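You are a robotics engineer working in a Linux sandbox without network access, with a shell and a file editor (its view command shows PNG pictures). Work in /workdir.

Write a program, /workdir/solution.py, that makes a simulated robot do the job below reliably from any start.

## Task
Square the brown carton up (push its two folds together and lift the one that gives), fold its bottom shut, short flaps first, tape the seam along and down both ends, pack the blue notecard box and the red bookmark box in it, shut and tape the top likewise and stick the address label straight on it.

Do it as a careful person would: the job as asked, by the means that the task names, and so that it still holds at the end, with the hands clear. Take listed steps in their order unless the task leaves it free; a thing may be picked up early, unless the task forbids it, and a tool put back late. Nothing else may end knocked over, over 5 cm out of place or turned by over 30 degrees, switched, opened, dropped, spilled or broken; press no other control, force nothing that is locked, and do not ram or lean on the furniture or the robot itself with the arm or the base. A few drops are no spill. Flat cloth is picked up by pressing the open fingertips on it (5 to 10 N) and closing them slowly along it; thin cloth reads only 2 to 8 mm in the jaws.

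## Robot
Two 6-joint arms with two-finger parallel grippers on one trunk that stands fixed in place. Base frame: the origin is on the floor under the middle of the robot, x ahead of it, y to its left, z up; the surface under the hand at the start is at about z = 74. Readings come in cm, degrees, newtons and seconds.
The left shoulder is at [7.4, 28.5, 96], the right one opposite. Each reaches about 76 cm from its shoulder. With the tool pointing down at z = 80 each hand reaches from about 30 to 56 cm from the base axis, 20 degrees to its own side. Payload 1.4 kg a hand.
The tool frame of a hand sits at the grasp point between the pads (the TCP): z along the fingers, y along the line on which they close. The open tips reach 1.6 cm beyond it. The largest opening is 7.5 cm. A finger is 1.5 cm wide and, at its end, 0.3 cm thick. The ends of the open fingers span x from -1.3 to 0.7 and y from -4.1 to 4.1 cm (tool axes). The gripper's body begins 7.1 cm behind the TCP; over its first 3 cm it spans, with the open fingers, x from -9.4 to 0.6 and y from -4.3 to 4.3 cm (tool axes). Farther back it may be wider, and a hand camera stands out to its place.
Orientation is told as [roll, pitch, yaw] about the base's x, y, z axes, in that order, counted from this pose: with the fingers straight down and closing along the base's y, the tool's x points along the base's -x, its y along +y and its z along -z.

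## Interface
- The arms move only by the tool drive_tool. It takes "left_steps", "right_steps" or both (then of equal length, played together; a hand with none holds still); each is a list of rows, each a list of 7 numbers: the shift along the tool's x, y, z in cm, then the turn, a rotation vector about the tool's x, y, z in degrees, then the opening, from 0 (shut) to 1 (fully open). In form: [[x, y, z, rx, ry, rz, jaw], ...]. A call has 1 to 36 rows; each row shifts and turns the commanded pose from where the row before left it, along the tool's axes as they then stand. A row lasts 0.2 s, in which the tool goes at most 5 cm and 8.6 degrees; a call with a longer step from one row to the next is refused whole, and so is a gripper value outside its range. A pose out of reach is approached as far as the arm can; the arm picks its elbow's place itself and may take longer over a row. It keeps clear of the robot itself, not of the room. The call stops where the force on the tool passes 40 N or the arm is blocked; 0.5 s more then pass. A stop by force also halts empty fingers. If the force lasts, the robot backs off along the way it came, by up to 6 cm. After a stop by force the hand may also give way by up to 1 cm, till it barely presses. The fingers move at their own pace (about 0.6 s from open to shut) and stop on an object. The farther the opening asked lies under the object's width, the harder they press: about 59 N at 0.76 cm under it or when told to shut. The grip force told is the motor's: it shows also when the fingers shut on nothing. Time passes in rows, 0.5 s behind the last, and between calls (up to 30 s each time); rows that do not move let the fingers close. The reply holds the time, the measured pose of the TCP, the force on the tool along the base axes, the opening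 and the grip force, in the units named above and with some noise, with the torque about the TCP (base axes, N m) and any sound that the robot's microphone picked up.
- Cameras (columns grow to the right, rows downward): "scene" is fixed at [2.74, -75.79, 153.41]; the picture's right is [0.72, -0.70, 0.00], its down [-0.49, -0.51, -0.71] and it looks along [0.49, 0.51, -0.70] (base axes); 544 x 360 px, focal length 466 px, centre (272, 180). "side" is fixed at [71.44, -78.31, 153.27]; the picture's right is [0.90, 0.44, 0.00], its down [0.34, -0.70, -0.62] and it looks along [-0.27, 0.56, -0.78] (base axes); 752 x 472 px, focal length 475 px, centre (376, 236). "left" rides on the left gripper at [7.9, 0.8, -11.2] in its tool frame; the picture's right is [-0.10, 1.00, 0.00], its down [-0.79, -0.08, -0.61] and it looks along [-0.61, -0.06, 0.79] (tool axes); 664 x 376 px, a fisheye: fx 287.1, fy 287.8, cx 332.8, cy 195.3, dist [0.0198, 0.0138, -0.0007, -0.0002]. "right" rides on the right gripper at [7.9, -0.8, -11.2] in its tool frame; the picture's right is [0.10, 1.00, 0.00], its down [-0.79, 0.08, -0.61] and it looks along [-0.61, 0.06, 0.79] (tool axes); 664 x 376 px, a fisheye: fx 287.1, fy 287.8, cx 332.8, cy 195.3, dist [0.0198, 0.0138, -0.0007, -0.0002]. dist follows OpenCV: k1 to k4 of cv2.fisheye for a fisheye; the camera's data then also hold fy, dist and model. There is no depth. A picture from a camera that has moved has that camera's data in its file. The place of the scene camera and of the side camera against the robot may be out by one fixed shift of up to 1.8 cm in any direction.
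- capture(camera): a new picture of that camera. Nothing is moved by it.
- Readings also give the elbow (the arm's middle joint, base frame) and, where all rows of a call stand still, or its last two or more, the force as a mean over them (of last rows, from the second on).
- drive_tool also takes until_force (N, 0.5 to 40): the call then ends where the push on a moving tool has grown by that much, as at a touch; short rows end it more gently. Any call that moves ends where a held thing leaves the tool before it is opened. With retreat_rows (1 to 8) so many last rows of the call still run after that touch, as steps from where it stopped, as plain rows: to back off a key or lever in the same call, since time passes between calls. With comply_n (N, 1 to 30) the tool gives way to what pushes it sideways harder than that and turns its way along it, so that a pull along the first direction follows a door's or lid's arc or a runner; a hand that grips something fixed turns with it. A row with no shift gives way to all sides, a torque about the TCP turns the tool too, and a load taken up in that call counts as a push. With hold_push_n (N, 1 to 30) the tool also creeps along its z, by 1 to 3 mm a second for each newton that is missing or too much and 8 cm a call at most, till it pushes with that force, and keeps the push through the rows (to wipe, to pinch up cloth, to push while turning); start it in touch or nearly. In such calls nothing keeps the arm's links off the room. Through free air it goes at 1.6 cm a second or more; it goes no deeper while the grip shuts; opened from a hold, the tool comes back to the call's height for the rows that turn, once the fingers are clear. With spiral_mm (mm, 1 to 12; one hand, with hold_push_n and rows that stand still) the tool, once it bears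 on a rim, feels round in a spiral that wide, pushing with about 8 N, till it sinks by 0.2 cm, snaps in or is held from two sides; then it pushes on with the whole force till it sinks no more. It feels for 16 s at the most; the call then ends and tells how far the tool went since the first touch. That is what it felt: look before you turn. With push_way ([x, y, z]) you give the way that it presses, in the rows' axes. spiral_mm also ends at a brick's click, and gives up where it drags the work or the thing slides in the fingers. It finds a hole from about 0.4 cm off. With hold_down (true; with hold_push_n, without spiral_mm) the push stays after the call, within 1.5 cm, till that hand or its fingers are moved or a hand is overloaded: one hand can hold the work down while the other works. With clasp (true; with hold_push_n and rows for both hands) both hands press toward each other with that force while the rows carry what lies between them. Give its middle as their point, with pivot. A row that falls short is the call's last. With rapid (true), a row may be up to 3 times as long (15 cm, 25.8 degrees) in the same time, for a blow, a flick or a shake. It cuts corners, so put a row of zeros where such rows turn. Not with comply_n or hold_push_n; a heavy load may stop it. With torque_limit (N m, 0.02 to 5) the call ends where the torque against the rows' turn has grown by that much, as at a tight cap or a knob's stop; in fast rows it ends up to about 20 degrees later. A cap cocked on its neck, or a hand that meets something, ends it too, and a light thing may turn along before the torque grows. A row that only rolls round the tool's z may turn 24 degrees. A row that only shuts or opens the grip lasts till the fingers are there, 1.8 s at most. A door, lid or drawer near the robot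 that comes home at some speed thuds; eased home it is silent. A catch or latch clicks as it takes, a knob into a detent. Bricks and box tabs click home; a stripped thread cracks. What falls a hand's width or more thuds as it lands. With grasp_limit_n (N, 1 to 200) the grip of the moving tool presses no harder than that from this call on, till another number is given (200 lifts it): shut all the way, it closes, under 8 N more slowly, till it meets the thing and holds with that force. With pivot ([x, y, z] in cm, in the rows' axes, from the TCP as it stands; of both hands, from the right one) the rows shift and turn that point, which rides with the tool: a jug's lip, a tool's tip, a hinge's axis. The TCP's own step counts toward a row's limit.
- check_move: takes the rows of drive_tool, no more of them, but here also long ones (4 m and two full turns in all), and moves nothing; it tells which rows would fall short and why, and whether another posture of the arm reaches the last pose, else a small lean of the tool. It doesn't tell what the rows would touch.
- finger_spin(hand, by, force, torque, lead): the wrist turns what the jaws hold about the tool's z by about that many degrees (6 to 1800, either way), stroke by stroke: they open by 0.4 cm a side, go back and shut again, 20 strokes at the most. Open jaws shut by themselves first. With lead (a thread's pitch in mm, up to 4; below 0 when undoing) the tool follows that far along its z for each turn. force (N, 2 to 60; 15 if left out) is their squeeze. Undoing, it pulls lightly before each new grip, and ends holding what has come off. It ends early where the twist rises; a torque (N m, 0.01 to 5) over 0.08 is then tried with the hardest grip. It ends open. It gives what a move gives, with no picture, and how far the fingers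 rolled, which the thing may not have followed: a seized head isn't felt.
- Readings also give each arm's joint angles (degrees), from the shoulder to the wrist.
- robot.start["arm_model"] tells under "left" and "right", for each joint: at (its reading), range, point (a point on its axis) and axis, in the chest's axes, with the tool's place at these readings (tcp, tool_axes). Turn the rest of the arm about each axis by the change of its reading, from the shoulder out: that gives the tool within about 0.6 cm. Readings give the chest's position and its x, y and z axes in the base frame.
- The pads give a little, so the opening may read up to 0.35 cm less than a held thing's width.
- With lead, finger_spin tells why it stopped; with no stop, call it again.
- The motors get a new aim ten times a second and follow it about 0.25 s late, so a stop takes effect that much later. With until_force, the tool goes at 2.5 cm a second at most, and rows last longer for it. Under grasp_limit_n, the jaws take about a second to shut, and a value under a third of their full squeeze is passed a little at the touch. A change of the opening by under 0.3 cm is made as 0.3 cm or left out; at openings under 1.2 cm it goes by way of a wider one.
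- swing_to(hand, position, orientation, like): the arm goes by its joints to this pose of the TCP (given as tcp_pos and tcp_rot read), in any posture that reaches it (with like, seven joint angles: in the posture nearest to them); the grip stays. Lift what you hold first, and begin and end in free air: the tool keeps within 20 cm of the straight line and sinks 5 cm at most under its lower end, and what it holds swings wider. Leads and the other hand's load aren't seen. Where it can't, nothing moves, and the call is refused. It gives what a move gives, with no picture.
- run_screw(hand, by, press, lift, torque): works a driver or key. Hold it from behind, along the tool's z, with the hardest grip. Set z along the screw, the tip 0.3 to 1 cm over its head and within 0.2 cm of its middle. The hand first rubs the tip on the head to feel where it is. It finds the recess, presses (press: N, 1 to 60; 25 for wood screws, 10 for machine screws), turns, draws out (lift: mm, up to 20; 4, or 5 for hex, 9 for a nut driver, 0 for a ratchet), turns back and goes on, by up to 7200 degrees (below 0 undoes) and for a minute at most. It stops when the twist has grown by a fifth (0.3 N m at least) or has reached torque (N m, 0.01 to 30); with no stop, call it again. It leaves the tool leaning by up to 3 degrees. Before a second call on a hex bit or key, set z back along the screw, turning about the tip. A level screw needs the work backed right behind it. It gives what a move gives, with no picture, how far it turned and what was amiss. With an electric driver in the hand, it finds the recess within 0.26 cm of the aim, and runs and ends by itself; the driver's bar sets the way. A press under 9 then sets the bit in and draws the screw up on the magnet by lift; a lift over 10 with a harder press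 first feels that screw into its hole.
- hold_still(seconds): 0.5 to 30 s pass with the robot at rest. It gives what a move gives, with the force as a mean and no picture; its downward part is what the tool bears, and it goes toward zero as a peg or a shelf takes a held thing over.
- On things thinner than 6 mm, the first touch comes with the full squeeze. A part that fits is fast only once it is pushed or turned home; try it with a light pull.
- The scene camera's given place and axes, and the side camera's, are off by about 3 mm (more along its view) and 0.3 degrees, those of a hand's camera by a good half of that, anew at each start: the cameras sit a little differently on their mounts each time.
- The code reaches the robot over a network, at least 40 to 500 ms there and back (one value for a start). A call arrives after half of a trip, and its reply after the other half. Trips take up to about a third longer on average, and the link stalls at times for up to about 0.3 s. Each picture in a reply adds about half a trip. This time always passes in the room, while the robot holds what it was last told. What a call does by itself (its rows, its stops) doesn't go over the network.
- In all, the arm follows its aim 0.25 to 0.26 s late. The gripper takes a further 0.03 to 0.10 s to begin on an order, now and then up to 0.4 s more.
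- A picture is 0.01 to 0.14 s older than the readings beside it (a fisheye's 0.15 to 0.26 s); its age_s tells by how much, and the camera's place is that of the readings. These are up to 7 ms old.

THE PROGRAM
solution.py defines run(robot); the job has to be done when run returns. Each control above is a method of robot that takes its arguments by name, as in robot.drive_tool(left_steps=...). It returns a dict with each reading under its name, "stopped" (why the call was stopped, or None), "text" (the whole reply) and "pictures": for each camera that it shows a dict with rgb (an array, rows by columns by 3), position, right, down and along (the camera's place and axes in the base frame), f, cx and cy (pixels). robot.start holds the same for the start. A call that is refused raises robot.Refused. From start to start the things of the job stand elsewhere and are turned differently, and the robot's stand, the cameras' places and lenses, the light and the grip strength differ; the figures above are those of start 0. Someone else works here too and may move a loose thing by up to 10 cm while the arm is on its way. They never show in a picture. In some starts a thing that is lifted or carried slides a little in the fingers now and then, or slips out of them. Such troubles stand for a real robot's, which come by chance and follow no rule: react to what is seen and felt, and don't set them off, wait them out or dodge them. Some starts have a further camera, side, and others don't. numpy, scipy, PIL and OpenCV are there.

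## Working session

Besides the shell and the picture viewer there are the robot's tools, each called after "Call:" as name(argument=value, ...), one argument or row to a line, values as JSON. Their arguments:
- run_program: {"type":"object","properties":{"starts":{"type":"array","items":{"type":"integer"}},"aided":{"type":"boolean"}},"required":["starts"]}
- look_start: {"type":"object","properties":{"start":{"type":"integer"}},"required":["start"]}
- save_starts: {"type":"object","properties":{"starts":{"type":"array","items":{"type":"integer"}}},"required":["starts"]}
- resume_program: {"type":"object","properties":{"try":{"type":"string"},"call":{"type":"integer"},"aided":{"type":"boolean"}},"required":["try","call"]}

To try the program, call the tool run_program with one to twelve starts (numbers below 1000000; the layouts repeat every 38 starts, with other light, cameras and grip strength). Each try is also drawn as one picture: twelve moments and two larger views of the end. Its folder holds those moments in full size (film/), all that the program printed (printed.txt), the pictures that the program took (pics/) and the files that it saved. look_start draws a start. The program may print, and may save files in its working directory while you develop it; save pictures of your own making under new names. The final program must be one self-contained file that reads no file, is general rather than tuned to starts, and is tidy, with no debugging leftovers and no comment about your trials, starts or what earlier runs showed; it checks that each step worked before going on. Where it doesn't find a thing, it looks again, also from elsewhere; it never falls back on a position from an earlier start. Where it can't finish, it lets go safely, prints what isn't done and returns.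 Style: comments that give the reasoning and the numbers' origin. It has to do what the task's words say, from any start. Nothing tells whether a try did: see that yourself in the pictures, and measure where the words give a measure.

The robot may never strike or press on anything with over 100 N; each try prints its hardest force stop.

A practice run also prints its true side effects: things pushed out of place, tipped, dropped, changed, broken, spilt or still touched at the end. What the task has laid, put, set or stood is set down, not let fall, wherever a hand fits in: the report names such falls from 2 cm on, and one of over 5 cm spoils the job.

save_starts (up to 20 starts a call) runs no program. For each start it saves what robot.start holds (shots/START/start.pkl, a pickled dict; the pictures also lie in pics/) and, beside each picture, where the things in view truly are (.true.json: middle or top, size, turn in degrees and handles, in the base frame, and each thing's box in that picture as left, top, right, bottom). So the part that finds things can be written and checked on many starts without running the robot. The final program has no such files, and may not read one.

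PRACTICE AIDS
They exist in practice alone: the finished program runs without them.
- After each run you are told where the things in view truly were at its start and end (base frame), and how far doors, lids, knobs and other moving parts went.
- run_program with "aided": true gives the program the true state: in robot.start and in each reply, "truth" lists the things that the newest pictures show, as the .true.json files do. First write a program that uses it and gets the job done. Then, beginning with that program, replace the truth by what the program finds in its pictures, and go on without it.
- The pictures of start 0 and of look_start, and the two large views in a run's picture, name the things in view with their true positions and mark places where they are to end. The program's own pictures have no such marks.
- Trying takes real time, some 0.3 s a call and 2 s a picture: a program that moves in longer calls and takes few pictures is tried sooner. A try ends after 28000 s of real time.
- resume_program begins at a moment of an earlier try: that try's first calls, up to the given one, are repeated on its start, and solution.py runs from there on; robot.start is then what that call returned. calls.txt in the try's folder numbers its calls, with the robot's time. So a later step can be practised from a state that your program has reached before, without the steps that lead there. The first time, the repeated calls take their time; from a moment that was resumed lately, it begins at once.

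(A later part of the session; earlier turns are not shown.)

```bash
cd /workdir && wc -l src/*.py && cat src/00_head.py src/10_arm.py
```

```text
   108 src/00_head.py
   392 src/10_arm.py
   200 src/20_eyes.py
   270 src/30_shapes.py
   355 src/40_room.py
   277 src/50_carry.py
   216 src/60_square.py
   246 src/65_flaps.py
   151 src/70_tape.py
    92 src/75_turn.py
    65 src/77_pack.py
   124 src/80_label.py
   147 src/90_job.py
  2643 total
"""Square a flat carton up, close and tape its bottom, pack it, close and tape its top, label it.

Lengths are in cm, angles in degrees, forces in N, all in the robot's base frame.
"""
import re
from contextlib import suppress
from copy import copy
from dataclasses import dataclass, field, replace
from functools import cached_property, lru_cache, partial
from itertools import combinations, product

import cv2
import numpy as np
from scipy.optimize import least_squares
from scipy.spatial.transform import Rotation

X, Y, Z = np.eye(3)
HANDS = ("left", "right")
TABLE = 74.0


class Failed(Exception):
    """A step did not work; the message says what was missing."""


class Slipped(Failed):
    """What a hand carried has left its fingers."""


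# ---------------------------------------------------------------- geometry

def vec(*values):
    return np.array(values if len(values) > 1 else values[0], float)


def unit(v):
    return vec(v) / np.linalg.norm(v)


def cross(a, b):
    """As numpy's, which is slow for the many small arrays that the planning goes through."""
    return a[..., (1, 2, 0)] * b[..., (2, 0, 1)] - a[..., (2, 0, 1)] * b[..., (1, 2, 0)]


def sin(degrees):
    return np.sin(np.radians(degrees))


def cos(degrees):
    return np.cos(np.radians(degrees))


def wrap(degrees, period=360):
    return (degrees + period / 2) % period - period / 2


def heading(v):
    return np.degrees(np.arctan2(v[1], v[0]))


def level(degrees):
    """The level direction with that heading."""
    return vec(cos(degrees), sin(degrees), 0)


def turned(turn):
    """The matrix of a rotation vector given in degrees."""
    return Rotation.from_rotvec(vec(turn), degrees=True).as_matrix()


def turn_of(matrix):
    return Rotation.from_matrix(matrix).as_rotvec(degrees=True)


def axes(z, x):
    """Tool axes with z along the fingers and x as near to the given x as can be."""
    z = unit(z)
    x = unit(x - z * (z @ x))
    return np.c_[x, cross(z, x), z]


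DOWN = np.diag([-1.0, 1.0, -1.0])


def pointing(towards, tilt, roll=0):
    """Fingers tilted from straight down towards a heading; at roll 0 the camera is behind them."""
    return turned(Z * towards) @ turned(-Y * tilt) @ DOWN @ turned(Z * roll)


@dataclass
class Box:
    centre: np.ndarray
    axes: np.ndarray
    half: np.ndarray

    def distance(self, points):
        out = np.abs((points - self.centre) @ self.axes) - self.half
        return np.linalg.norm(np.maximum(out, 0), axis=-1) + np.minimum(out.max(axis=-1), 0)

    def corners(self):
        signs = vec([(x, y, z) for x in (-1, 1) for y in (-1, 1) for z in (-1, 1)])
        return self.centre + (signs * self.half) @ self.axes.T


def on_table(place, yaw, size):
    return Box(vec(place[0], place[1], TABLE + size[2] / 2), turned(Z * yaw), vec(size) / 2)


# ---------------------------------------------------------------- the arms

# Lengths and limits as robot.start["arm_model"] gives them. The joints are counted alike for
# both arms: heading, shoulder, elbow, wrist pitch, wrist yaw (0 = straight), roll.
UPPER_ARM, FOREARM, ELBOW_SET, WRIST_LINK = 26.4, 25.23, 13.76, 7.42
TCP_FROM_WRIST = vec(4.46, 0, 16.6)
LOWEST = vec(-140, -88, 15, -88, -88, -118)
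HIGHEST = vec(140, 118, 175, 88, 88, 118)
# N cm per degree: how far the joints trail their command under a load.
STIFFNESS = vec(140, 140, 140, 18, 18, 18)
# Beyond that, gears and links give by this share more, which the readings do not show.
UNREAD_GIVE = 0.046
TIP = vec(0, 0, 1.6)
OPENING = 7.5
# The beam that carries the arms, and the mast on it.
TRUNK = (Box(vec(0, 0, 84), np.eye(3), vec(15, 45, 5)), Box(vec(-6, 0, 130), np.eye(3), vec(4, 4, 45)))


@dataclass
class Mount:
    """Where an arm's shoulder stands, how it leans, and by how much each joint's reading is off."""
    place: np.ndarray
    turn: np.ndarray = field(default_factory=lambda: np.eye(3))
    offsets: np.ndarray = field(default_factory=lambda: np.zeros(6))


# What the robot believes of itself; its readings and commands are in these terms.
BELIEVED = {"left": Mount(vec(6, 30, 96)), "right": Mount(vec(6, -30, 96))}


def joints_for(mount, place, turn):
    """The joint angles for one pose of the TCP or a whole array of them."""
    x, y, height = ((place - turn @ TCP_FROM_WRIST - mount.place) @ mount.turn).T
    swing, turn = np.arctan2(y, x), mount.turn.T @ turn
    # The tool's axes by their parts outwards from the shoulder, sideways and up.
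    out = turn[..., 0, :].T * np.cos(swing) + turn[..., 1, :].T * np.sin(swing)
    side = turn[..., 1, :].T * np.cos(swing) - turn[..., 0, :].T * np.sin(swing)
    up = turn[..., 2, :].T
    pitch, yaw = np.arctan2(out[2], -up[2]), np.arcsin(np.clip(side[2], -1, 1))
    back = -out * np.cos(pitch) - up * np.sin(pitch)
    reach, height = np.hypot(x, y) - 2 - WRIST_LINK * np.sin(pitch), height + WRIST_LINK * np.cos(pitch)
    span = (reach ** 2 + height ** 2 - UPPER_ARM ** 2 - FOREARM ** 2) / (2 * UPPER_ARM * FOREARM)
    bend = np.arccos(np.clip(span, -1, 1))
    lean = np.arctan2(reach, height) - np.arctan2(FOREARM * np.sin(bend), UPPER_ARM + FOREARM * np.cos(bend))
    q = np.degrees([swing, lean, bend, np.pi - pitch - lean - bend, yaw, np.arctan2(-back[1], back[0])])
    return q.T + vec(0, 0, ELBOW_SET, -ELBOW_SET, 0, 0) - mount.offsets


def slack(q):
    """Degrees left to the nearest joint limit; below 0 the pose is out of reach."""
    return np.minimum(q - LOWEST, HIGHEST - q).min(axis=-1)


class Posture:
    """Where the links are, for one set of joint angles or a whole array of them."""

    def __init__(self, mount, q):
        a = np.moveaxis(q + mount.offsets, -1, 0)[..., None]
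        ahead, left, up = mount.turn.T
        out = ahead * cos(a[0]) + left * sin(a[0])
        side = cross(up, out)

        def in_plane(from_up):
            return out * sin(from_up) + up * cos(from_up)

        self.root = mount.place
        self.shoulder = mount.place + 2 * out
        self.elbow = self.shoulder + UPPER_ARM * in_plane(a[1])
        self.forearm_root = self.elbow + 6 * in_plane(a[1] + a[2] - 90)
        self.knuckle = self.elbow + FOREARM * in_plane(a[1] + a[2] - ELBOW_SET)
        link = in_plane(a[1] + a[2] + a[3])
        self.front = in_plane(a[1] + a[2] + a[3] - 90)
        self.wrist = self.knuckle + WRIST_LINK * link
        z = link * cos(a[4]) + side * sin(a[4])
        x = -self.front * cos(a[5]) - cross(z, self.front) * sin(a[5])
        self.turn = np.stack([x, cross(z, x), z], axis=-1)
        self.place = self.wrist + self.turn @ TCP_FROM_WRIST
        self.joint_axes = (up, side, side, side, self.front, z)

    def torques(self, force, point):
        pivots = (self.root, self.shoulder, self.elbow, self.knuckle, self.wrist, self.wrist)
        return vec([axis @ cross(point - pivot, force) for axis, pivot in zip(self.joint_axes, pivots)])

    def sag(self):
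        """How far the arm's own weight turns each joint without its reading showing it."""
        weights = ((13, (self.shoulder + self.elbow) / 2, 2), (12, (self.elbow + self.knuckle) / 2, 3),
                   (4, self.wrist, 4), (10, self.wrist + self.turn @ vec(1, 0, 5), 6))
        torque = sum(self.torques(-weight * Z, point) * (np.arange(6) < joints)
                     for weight, point, joints in weights)
        return UNREAD_GIVE * torque / STIFFNESS

    def balls(self, in_hand):
        """Centres and radii of balls that fill the arm; in_hand lists those of the tool."""
        links = [(self.shoulder + (self.elbow - self.shoulder) * k, 4.5) for k in (0.3, 0.55, 0.8, 1)]
        links += [(self.forearm_root + (self.knuckle - self.forearm_root) * k, 3.8)
                  for k in np.linspace(0, 1, 6)]
        links += [(self.wrist + 6 * self.front, 4.3), (self.knuckle + 4 * self.front, 3)]
        held = self.place[..., None, :] + in_hand[:, :3] @ np.swapaxes(self.turn, -1, -2)
        centres = np.concatenate([np.stack([c for c, _ in links], axis=-2), held], axis=-2)
        return centres, np.r_[[r for _, r in links], in_hand[:, 3]]


@lru_cache
def hand_balls(jaw):
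    """The gripper as balls (x, y, z, radius in the tool frame): wedge fingers, body, camera."""
    gap = jaw * OPENING / 2
    balls = [(-4.46, 0, z, 3.2) for z in (-11, -14, -17)]
    balls += [(2, 0, -12.5, 1), (4.5, 0, -12.5, 1), (8.3, 0, -12.6, 2.1)]
    balls += [(x, y, -8.6, 1.9) for x in (-7.9, -4.4, -0.9) for y in (-2.8, 2.8)]
    for s in (-1, 1):
        balls += [(-0.2, s * (gap + 0.15), 0.9, 0.7), (-0.6, s * (gap + 0.3), -0.8, 1.1)]
        balls += [(x, s * (0.8 * gap + 0.5), -3, 1.3) for x in (-0.6, -2.6)]
        balls += [(x, s * (0.6 * gap + 0.9), -5.6, 1.5) for x in (-0.8, -4.4)]
    return vec(balls)


# So many of an arm's balls come before those of the fingers.
ABOVE_FINGERS = 24


def gap_to(balls, boxes):
    centres, radii = balls
    # The first two balls, next to the shoulder, always lie close to the trunk.
    gaps = [(box.distance(centres[..., 2:, :]) - radii[2:]).min(axis=-1) for box in TRUNK]
    return np.min(gaps + [(box.distance(centres) - radii).min(axis=-1) for box in boxes], axis=0)


def gap_between(first, second):
    apart = np.linalg.norm(first[0][..., None, :] - second[0][..., None, :, :], axis=-1)
    return (apart - first[1][:, None] - second[1]).min(axis=(-1, -2))


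def other_than(hand):
    return HANDS[hand == "left"]


@dataclass
class Aim:
    """A pose for the TCP, the jaws' opening, and a force to exert through a point in the tool's frame."""
    place: np.ndarray
    turn: np.ndarray
    jaw: float = None
    force: np.ndarray = field(default_factory=lambda: np.zeros(3))
    contact: np.ndarray = field(default_factory=TIP.copy)

    def shifted(self, by):
        return replace(self, place=self.place + by)

    def backed(self, by):
        return Aim(self.place - by * self.turn[:, 2], self.turn, self.jaw)

    def lifted(self, by):
        """Open fingers leave a thing upwards, unless one of them is under it."""
        return self.shifted(by * Z) if abs(self.turn[2, 1]) < 0.4 else self.backed(by)

    def towards(self, other, k):
        return Aim(self.place + k * (other.place - self.place),
                   self.turn @ turned(k * turn_of(self.turn.T @ other.turn)),
                   other.jaw, self.force + k * (other.force - self.force), other.contact)

    @property
    def tip(self):
        return self.place + self.turn @ TIP


def tips_at(point, turn, jaw=None, force=(0, 0, 0)):
    return Aim(point - turn @ TIP, turn, jaw, vec(force))


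@dataclass
class Load:
    """What a hand carries, in its tool frame."""
    weight: float = 0.0
    centre: np.ndarray = field(default_factory=lambda: np.zeros(3))
    balls: np.ndarray = field(default_factory=lambda: np.zeros((0, 4)))


class Arms:
    """Moves the arms to absolute poses, allowing for their softness and keeping clear of things."""

    def __init__(self, robot):
        self.robot = robot
        self.reply = robot.start
        self.mount = dict(BELIEVED)
        self.load = {hand: Load() for hand in HANDS}
        self.command = {hand: self.reading(hand) for hand in HANDS}
        self.aim = {hand: self.measured(hand) for hand in HANDS}
        self.random = np.random.default_rng(0)
        self.heard = ""
        # Hands whose command is known only roughly, as the robot has cut their rows short.
        self.adrift = set()

    def reading(self, hand):
        turn = Rotation.from_euler("xyz", self.reply[hand + "_tcp_rot"], degrees=True).as_matrix()
        return Aim(vec(self.reply[hand + "_tcp_pos"]), turn @ DOWN, min(1.0, self.width(hand) / OPENING))

    def bent_joints(self, hand, reading):
        """The joint angles behind a reading, with what they give unseen under weight and load."""
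        q, commanded = (joints_for(BELIEVED[hand], a.place, a.turn) for a in (reading, self.command[hand]))
        return q + Posture(BELIEVED[hand], q).sag() + UNREAD_GIVE * (q - commanded)

    def measured(self, hand):
        """Where the tool truly is."""
        reading = self.reading(hand)
        posture = Posture(self.mount[hand], self.bent_joints(hand, reading))
        return Aim(posture.place, posture.turn, reading.jaw)

    def width(self, hand):
        return max(0.0, self.reply[hand + "_grip_width"])

    def joints(self, hand, aim=None):
        """The joint angles for an aim, the present one if none is given, or for a list of them."""
        aim = aim or self.aim[hand]
        if isinstance(aim, list):
            aim = Aim(vec([one.place for one in aim]), vec([one.turn for one in aim]))
        return joints_for(self.mount[hand], aim.place, aim.turn)

    def command_for(self, hand, aim, load=None):
        """The joints are springs: to exert a force, command them that far beyond the pose."""
        q = self.joints(hand, aim)
        if slack(q) < -1:
            raise Failed(f"the {hand} hand cannot reach {aim.place.round()}")
        posture, load = Posture(self.mount[hand], q), load or self.load[hand]
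        torque = posture.torques(aim.force, aim.place + aim.turn @ aim.contact)
        torque += posture.torques(load.weight * Z, aim.place + aim.turn @ load.centre)
        q = q - posture.sag() + (1 + UNREAD_GIVE) * torque / STIFFNESS
        posture = Posture(BELIEVED[hand], np.clip(q, LOWEST + 1.5, HIGHEST - 1.5))
        return Aim(posture.place, posture.turn, aim.jaw)

    def move(self, step=2.0, turn=6.0, options=None, **ways):
        """Run through lists of aims, one list a hand, together; False if the robot stopped early."""
        ways = {hand: way if isinstance(way, list) else [way] for hand, way in ways.items()}
        rows = {hand: [] for hand in ways}
        last = {hand: (self.aim[hand], self.command[hand]) for hand in ways}
        for aims in zip(*ways.values()):
            new, count = {}, 1
            for hand, aim in zip(ways, aims):
                aim = replace(aim, jaw=last[hand][0].jaw) if aim.jaw is None else aim
                new[hand] = (aim, self.command_for(hand, aim))
                before, after = last[hand][1], new[hand][1]
                count = max(count, np.linalg.norm(after.place - before.place) / step,
                            np.linalg.norm(turn_of(before.turn.T @ after.turn)) / turn)
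            count = int(np.ceil(count - 1e-6))
            for hand in ways:
                rows[hand] += [tuple(a.towards(b, k / count) for a, b in zip(last[hand], new[hand]))
                               for k in range(1, count + 1)]
            last = new
        for first in range(0, len(rows[hand]), 36):
            pressing = {other: aim for other, aim in self.aim.items() if other not in ways and aim.force.any()}
            if self.send({hand: r[first:first + 36] for hand, r in rows.items()}, options or {}):
                continue
            stop = self.reply["stopped"] or ""
            if "left the tool" not in stop:
                return False
            if any(self.load[hand].weight for hand in ways if hand in stop or len(ways) == 1):
                raise Slipped(stop)
            # The robot also says so when card that lay between open fingers moves away.
            row = re.search(r"row (\d+)", stop)
            done = min(first + (int(row[1]) if row else 36), len(rows[hand]) - 1)
            ways = {hand: [aim for aim, _ in r[done:]] for hand, r in rows.items()}
            return self.move(step, turn, options, **ways, **{h: [aim] * len(ways[hand]) for h, aim in pressing.items()})
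        return True

    def send(self, rows, options):
        steps = {}
        for hand, pairs in rows.items():
            steps[hand + "_steps"] = []
            for aim, command in pairs:
                before = self.command[hand]
                row = [*((command.place - before.place) @ before.turn),
                       *turn_of(before.turn.T @ command.turn), command.jaw]
                steps[hand + "_steps"].append([float(v) for v in row])
                self.aim[hand], self.command[hand] = aim, command
        self.reply = self.robot.drive_tool(**steps, **options)
        self.heard += str(self.reply.get("heard") or "")
        self.adrift |= {hand for hand in rows if any(key.startswith(hand + " hand out of reach") for key in self.reply)}
        if self.reply["stopped"]:
            # After a stop the robot counts its rows from where the tools stand.
            self.adrift = set(HANDS)
            for hand in HANDS:
                self.command[hand] = replace(self.reading(hand), jaw=self.aim[hand].jaw)
                self.aim[hand] = replace(self.measured(hand), jaw=self.aim[hand].jaw)
        return not self.reply["stopped"]

    def anchor(self, hand):
        """Rows are relative, so an error in the command would stay. In free air, give it absolutely."""
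        command = self.command[hand]
        angles = Rotation.from_matrix(command.turn @ DOWN).as_euler("xyz", degrees=True)
        with suppress(self.robot.Refused):
            self.reply = self.robot.swing_to(hand=hand, position=command.place.tolist(), orientation=angles.tolist(),
                                             like=self.reply[hand + "_joint angles"])
            self.adrift.discard(hand)

    def grip(self, hand, jaw, **options):
        """Open or shut the jaws and return what they then hold."""
        self.move(options=options, **{hand: replace(self.aim[hand], jaw=jaw)})
        return self.width(hand)

    def balls(self, hand, q, jaw=None, load=None):
        in_hand = hand_balls(self.aim[hand].jaw if jaw is None else jaw)
        return Posture(self.mount[hand], q).balls(np.r_[in_hand, (load or self.load[hand]).balls])

    def commanded_balls(self, hand, way, load=None):
        """The arm along a way as the robot sees it when it keeps its arms apart: at its commands."""
        commands = [self.command_for(hand, aim, load) for aim in way]
        q = joints_for(BELIEVED[hand], vec([one.place for one in commands]), vec([one.turn for one in commands]))
        return Posture(BELIEVED[hand], q).balls(hand_balls(0))

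    def clearance(self, hand, q, boxes, jaw=None):
        """The least gap between that arm, at joint angles q, and the boxes, the trunk and its twin."""
        balls, other = self.balls(hand, q, jaw), other_than(hand)
        return np.minimum(gap_to(balls, boxes), gap_between(balls, self.balls(other, self.joints(other))))

    def ease(self, boxes, touched=(), loads=None, **ways):
        """The room in cm that the ways would leave; 4 degrees of a joint or 0.5 cm of reach count as 1.

        The fingers and their load may meet the touched boxes, and the hand come 2 cm closer to them.
        """
        room, balls = np.inf, []
        for hand, way in ways.items():
            way = way if isinstance(way, list) else [way]
            q = self.joints(hand, way)
            unreached = (UPPER_ARM + FOREARM) * (1 - cos((q[:, 2].min() - ELBOW_SET) / 2))
            room = min(room, slack(q).min() / 4, 2 * unreached)
            if room < 0:
                return room - 5
            centres, radii = self.balls(hand, q, max(aim.jaw or 0 for aim in way), (loads or {}).get(hand))
            balls.append((centres, radii))
            room = min(room, gap_to(balls[-1], boxes).min(),
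                       gap_to((centres[:, :ABOVE_FINGERS], radii[:ABOVE_FINGERS] - 2), touched).min())
        return min(room, gap_between(*balls).min()) if len(balls) == 2 else room

    def route(self, hand, goal, boxes, jaw, margin):
        """Joint-space corners of a short way to the goal that keeps the margin, or None."""
        start = self.joints(hand)
        lever = vec(1, 1, 0.8, 0.5, 0.45, 0.3)
        ends = [(q, self.clearance(hand, q, boxes, jaw) - 0.3) for q in (start, goal)]

        def length(a, b):
            return np.linalg.norm((a - b) * lever, axis=-1)

        def free(a, b):
            q = np.linspace(a, b, int(length(a, b) / 2.5) + 2)
            # Close to its ends the way may be as tight as they are.
            need = np.min([gap + 0.12 * length(q, end) for end, gap in ends], axis=0)
            return (self.clearance(hand, q, boxes, jaw) >= np.minimum(need, margin)).all()

        if free(start, goal):
            return [start, goal]
        for spread in (15, 30, 45):
            mix = self.random.uniform(-0.1, 1.1, (400, 1))
            via = start + mix * (goal - start) + self.random.normal(0, spread, (400, 6))
            via = via[slack(via) > 6]
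            via = via[self.clearance(hand, via, boxes, jaw) > margin]
            via = via[np.argsort(length(via, start) + length(via, goal))][:70]
            near, far = [], []
            for q in via:
                from_start, to_goal = free(start, q), free(q, goal)
                if from_start and to_goal:
                    return [start, q, goal]
                near += [q] * bool(from_start)
                far += [q] * bool(to_goal)
            pairs = sorted(((a, b) for a in near for b in far),
                           key=lambda p: length(start, p[0]) + length(*p) + length(p[1], goal))
            for a, b in pairs[:80]:
                if free(a, b):
                    return [start, a, b, goal]
        return None

    def travel(self, hand, aim, boxes):
        """Go through free air to the aim."""
        goal = self.joints(hand, aim)
        if slack(goal) < 0:
            raise Failed(f"the {hand} hand cannot reach {aim.place.round()}")
        jaw = self.aim[hand].jaw if aim.jaw is None else aim.jaw
        widest = max(jaw, self.aim[hand].jaw)
        for _ in range(3):
            # The tool cuts corners and trails its command by up to 2 cm in a quick move.
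            corners = self.route(hand, goal, boxes, widest, 3) or self.route(hand, goal, boxes, widest, 1)
            if corners is None:
                break
            way = []
            for a, b in zip(corners, corners[1:]):
                posture = Posture(self.mount[hand], np.linspace(a, b, int(np.abs(a - b).max() / 4) + 2)[1:])
                way += [Aim(p, t, jaw) for p, t in zip(posture.place, posture.turn)]
            if self.move(step=4.5, turn=8.4, **{hand: way}):
                if hand in self.adrift or np.linalg.norm(self.measured(hand).place - aim.place) > 1.5:
                    self.anchor(hand)
                return
        raise Failed(f"the {hand} hand finds no free way to {aim.place.round()}")
```

```bash
cd /workdir && cat src/60_square.py
```

```text
# ---------------------------------------------------------------- squaring the carton up

def opened(flat, corner):
    """The lying tube at another corner angle, its lower wall where it was."""
    return lying_carton(flat.place + level(flat.yaw) * WIDTH / 2 * (cos(flat.corner) - cos(corner)), flat.yaw, corner)


# Ways to hold the hands at the folds: the slant against the carton's length, and the roll.
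AT_FOLDS = {"left": list(product((180, 155, 205), (-90, 90))), "right": list(product((-20, 0, 20), (90, -90)))}


def on_fold(flat, hand, style, corner, push=0.0, lift=2.0):
    """The left fingertips against the left fold; the right fold in the notch of the right ones.

    The right hand pushes along the short wall, which keeps the fold in the notch, and lifts it with
    the 2 N that the four creases take.
    """
    d, lower = level(flat.yaw), flat.walls()[0][3]
    out, onwards = Z * sin(corner) - d * cos(corner), Z * cos(corner) + d * sin(corner)
    force, (slant, roll) = lift * onwards - push * out, style
    if hand == "left":
        return tips_at(lower + d * LENGTH / 2, pointing(flat.yaw + slant, 33, roll), 0,
                       -d * (force @ d) - (2 + 0.1 * push) * Z)
    tilt = np.interp(corner, (30, 70, 90, 120), (35, 52, 45, 30))
    return tips_at(lower - d * LENGTH / 2 + (WIDTH - 0.1) * out, pointing(flat.yaw + slant, tilt, roll), 0.13, force)


def together(poses):
    """From a list of both hands' aims to each hand's list."""
    return {hand: [pose[hand] for pose in poses] for hand in poses[0]}


def beside_fold(flat, hand, style, height):
    aim = on_fold(flat, hand, style, 0)
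    return Aim(aim.place + level(flat.yaw) * (2 if hand == "left" else -2) + height * Z, aim.turn, aim.jaw)


def ease_at_fold(work, flat, hand, style):
    way = [beside_fold(flat, hand, style, height) for height in (0, 5)]
    way += [on_fold(flat, hand, style, corner) for corner in ((45, 90, 115, 140) if hand == "right" else ())]
    return min(work.ease(flat, **{hand: way}), work.over_table(way[0].tip) - 1)


def square_up(work, push):
    arms, flat = work.arms, work.carton
    styles = {hand: choose("square the carton up", AT_FOLDS[hand],
                           lambda style: ease_at_fold(work, flat, hand, style)) for hand in HANDS}

    def ways(steps, hands=HANDS):
        return {hand: [on_fold(flat, hand, styles[hand], *step) for step in steps] for hand in hands}

    work.travel(**{hand: beside_fold(flat, hand, styles[hand], 5) for hand in HANDS})
    # The tips slide up to the folds on the table, so that they meet both layers.
    arms.move(step=1.5, **{hand: replace(beside_fold(flat, hand, styles[hand], -0.1), force=-2 * Z) for hand in HANDS})
    arms.move(step=0.7, **ways([(0, 2, -2), (0, 12, -2)]))
    # The flat carton buckles at about 14 N, and then takes less and less.
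    arms.move(step=0.8, turn=3, **ways([(3, 12, 0), (7, push, 0.5), (15, push, 1), (25, 11, 2), (40, 8, 2),
                                        (55, 6, 2), (70, 5, 2), (90, 5, 1.5)]))
    work.note(opened(flat, 90))
    arms.move(left=beside_fold(flat, "left", styles["left"], 2))
    work.rest("left")
    # The creases spring back by about 50 degrees, so the tube is leant over as far as it goes.
    arms.move(step=0.8, turn=3, **ways([(100, 5, 1.5), (115, 5, 1.5), (128, 4, 1.5), (140, 3, 1.5), (130, 1, 0),
                                        (115, 0, 0), (100, 0, 0)], ["right"]))
    arms.move(right=arms.aim["right"].shifted(5 * Z))
    work.note(opened(flat, 80))


def tipped(place, yaw, angle, corner):
    """The tube with its near end raised from lying (0 degrees) to standing (90)."""
    d = level(yaw)
    return Carton(place, turned(d * angle) @ np.c_[d, Z, cross(d, Z)], corner)


def raising(lying, standing):
    """The carton on its way from lying to standing, 2.5 cm clear of the table."""
    way = []
    for k in np.linspace(0, 1, 7):
        place = lying.place + k * (standing.place - lying.place)
        place[2] = TABLE + 2.5 + (standing.place[2] - TABLE) * sin(90 * k) + (lying.place[2] - TABLE) * cos(90 * k)
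        way.append(replace(tipped(place, lying.yaw + k * wrap(standing.yaw - lying.yaw), 90 * k, lying.corner),
                           upper=lying.upper))
    return way


# Ways to pinch a flap for raising: the hand, its slant off the tube's axis, its droop, and how far
# along the flap it goes towards its own side.
PINCHES = [("left", 55, 20, 0), ("left", 55, 35, 5), ("left", 70, 35, 5), ("right", 55, 20, 0)]


def pinching_long(carton, pinch, lying, jaw=0):
    """On the uppermost flap at the near end, from the hand's own side.

    As far as the tube is lying, the fingers droop against the flap, to keep the hand off the trunk.
    That leaves the flap bent out by 8 degrees, which the standing pose allows for.
    """
    (hand, slant, droop, along), (d, n, u) = pinch, carton.turn.T
    side, droop = d if hand == "left" else -d, 8 + lying * (droop - 8)
    point = carton.walls()[0][2] - (CREASE[2] + FLAP[2] - 2.5) * u + along * side
    return tips_at(point, axes((u * cos(droop) - n * sin(droop)) * cos(slant) - side * sin(slant), side), jaw)


def taking_long(lying, pinch):
    on = pinching_long(lying, pinch, 1, 0.5)
    return [on.shifted(1.5 * Z - 5 * lying.turn[:, 2]), on]


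def standing_way(pinch, lying, standing):
    """Aims for: the open fingers off the flap, on it, the raising, setting down, drawing off."""
    poses = raising(lying, standing)
    way = [pinching_long(pose, pinch, k) for pose, k in zip(poses, np.linspace(1, 0, len(poses)))]
    last = way[-1].shifted(-2.6 * Z)
    return [*taking_long(lying, pinch), *way, last, replace(last, jaw=0.5).backed(6)]


def stand_up(work, place_for):
    """Raise the lying tube by a long flap and stand it at place_for(work, a further rating)."""
    arms, lying = work.arms, work.carton

    def pinch_for(standing):
        def rate(pinch):
            way = standing_way(pinch, lying, standing)
            # Where the flap is taken is not up to the place, so that counts only where it is tight.
            yield 3 * work.ease(without=["carton"], **{pinch[0]: way[:3]}) + 2
            yield work.ease(without=["carton"], **{pinch[0]: way[3:]})

        return roomiest(PINCHES, rate)

    standing = place_for(work, lambda place: (work.passage(raising(lying, place)), pinch_for(place)[1]))
    pinch = pinch_for(standing)[0]
    hand, (off, on, *way, down, away) = pinch[0], standing_way(pinch, lying, standing)
    work.travel(**{hand: off})
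    arms.move(**{hand: on})
    check(0.05 < arms.grip(hand, 0) < 1, "the fingers have missed the flap")
    arms.load[hand] = Load(1.0, (lying.place - on.place) @ on.turn)
    arms.move(turn=5, **{hand: way})
    arms.move(step=1, **{hand: down})
    arms.load[hand] = Load()
    arms.grip(hand, 0.5)
    arms.move(**{hand: away})
    # The lower long wall is now the near one.
    work.note(replace(standing, corner=180 - lying.corner))


def pressing(flat, spots, force=0.0, before=None):
    """Shut fingertips on spots of the flat carton. The table holds it back with half of their force."""
    aims = {}
    for hand, (spot, turn) in spots.items():
        point = flat.place + flat.turn @ spot
        pull = np.zeros(3) if before is None else point - before.place - before.turn @ spot
        pull = 0.5 * pull / max(np.linalg.norm(pull), 0.3)
        aims[hand] = tips_at(vec(*point[:2], TABLE + 1), turn, 0, force * (pull - Z))
    return aims


def sliding(flat, goal, share=1.0):
    change = vec(*(goal.place - flat.place)[:2], wrap(goal.yaw - flat.yaw))
    return [flat.slid(k * change) for k in np.linspace(0, share, 7)]


def drags(flat, goal):
    """Ways to drag the carton towards the goal: one hand can only shift it, two can also turn it.

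    The pads' rubber touches only while the fingers tilt by 30 degrees at most.
    """
    single = [(sliding(flat, goal), {"right": (np.zeros(3), pointing(20, tilt))}) for tilt in (10, 30)]
    double = []
    for share, far, across in product((1, 0.6, 0.3), (13, 9), (90, 115, 65, 140)):
        way = sliding(flat, goal, share)
        spot = np.clip(far * level(across) @ way[3].turn, -9.5 * vec(1.5, 1, 1), 9.5 * vec(1.5, 1, 1))
        double.append((way, {"left": (spot, pointing(-50, 30)), "right": (-spot, pointing(35, 20))}))
    if abs(wrap(goal.yaw - flat.yaw)) < 1:
        return single + double
    return double + drags(flat, laid(flat, *goal.place[:2], flat.yaw))[:2]


def bring_flat(work):
    """Drag the flat carton to where both hands can square it up and one can then raise it."""
    arms = work.arms

    def rooms_at(flat):
        tube = opened(flat, 80)
        yield work.gap_round(flat) + 1.5
        yield work.over_table(flat.place) - 3
        for hand in HANDS:
            yield roomiest(AT_FOLDS[hand], partial(ease_at_fold, work, flat, hand), ample=3)[1]
        yield roomiest(PINCHES, lambda pinch: work.ease(tube, **{pinch[0]: taking_long(tube, pinch)}), ample=3)[1] + 1

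    def rate_goal(goal):
        yield work.passage(sliding(flat, goal)) + 1
        yield from rooms_at(goal)

    def rate_drag(drag):
        yield work.passage(drag[0]) + 1
        yield work.ease(flat, **together([pressing(pose, drag[1]) for pose in drag[0]]))

    for drags_left in range(5, -1, -1):
        flat = work.find(work.carton, work.look_at("right", work.carton.place, 38) + work.picture(*work.eyes.fixed))
        now = least(rooms_at(flat))
        if now > 0.3 * drags_left or not drags_left:
            return
        spots = product(work.edge + np.arange(6, 30, 2.5), range(-34, -8, 3), (*range(60, 125, 10), flat.yaw))
        goal, room = best_place(flat, spots, rate_goal, ample=3)
        if now > room - 0.8:
            return
        way, spots = choose("drag the carton", drags(flat, goal), rate_drag)
        work.travel(**{hand: aim.shifted(5 * Z) for hand, aim in pressing(flat, spots).items()})
        arms.move(step=1.5, **together([pressing(flat, spots, force) for force in (0, 6)]))
        arms.move(step=1, **together([pressing(pose, spots, 6, before) for before, pose in zip(way, way[1:])]))
        # Friction holds the soft arms back by a centimetre or two, which is added to their aims.
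        arms.move(step=1, **{hand: arms.aim[hand].shifted((arms.aim[hand].tip - arms.measured(hand).tip) * (1, 1, 0))
                             for hand in spots})
        arms.move(**{hand: [aim, aim.shifted(6 * Z)] for hand, aim in pressing(way[-1], spots).items()})
        work.note(way[-1])
```

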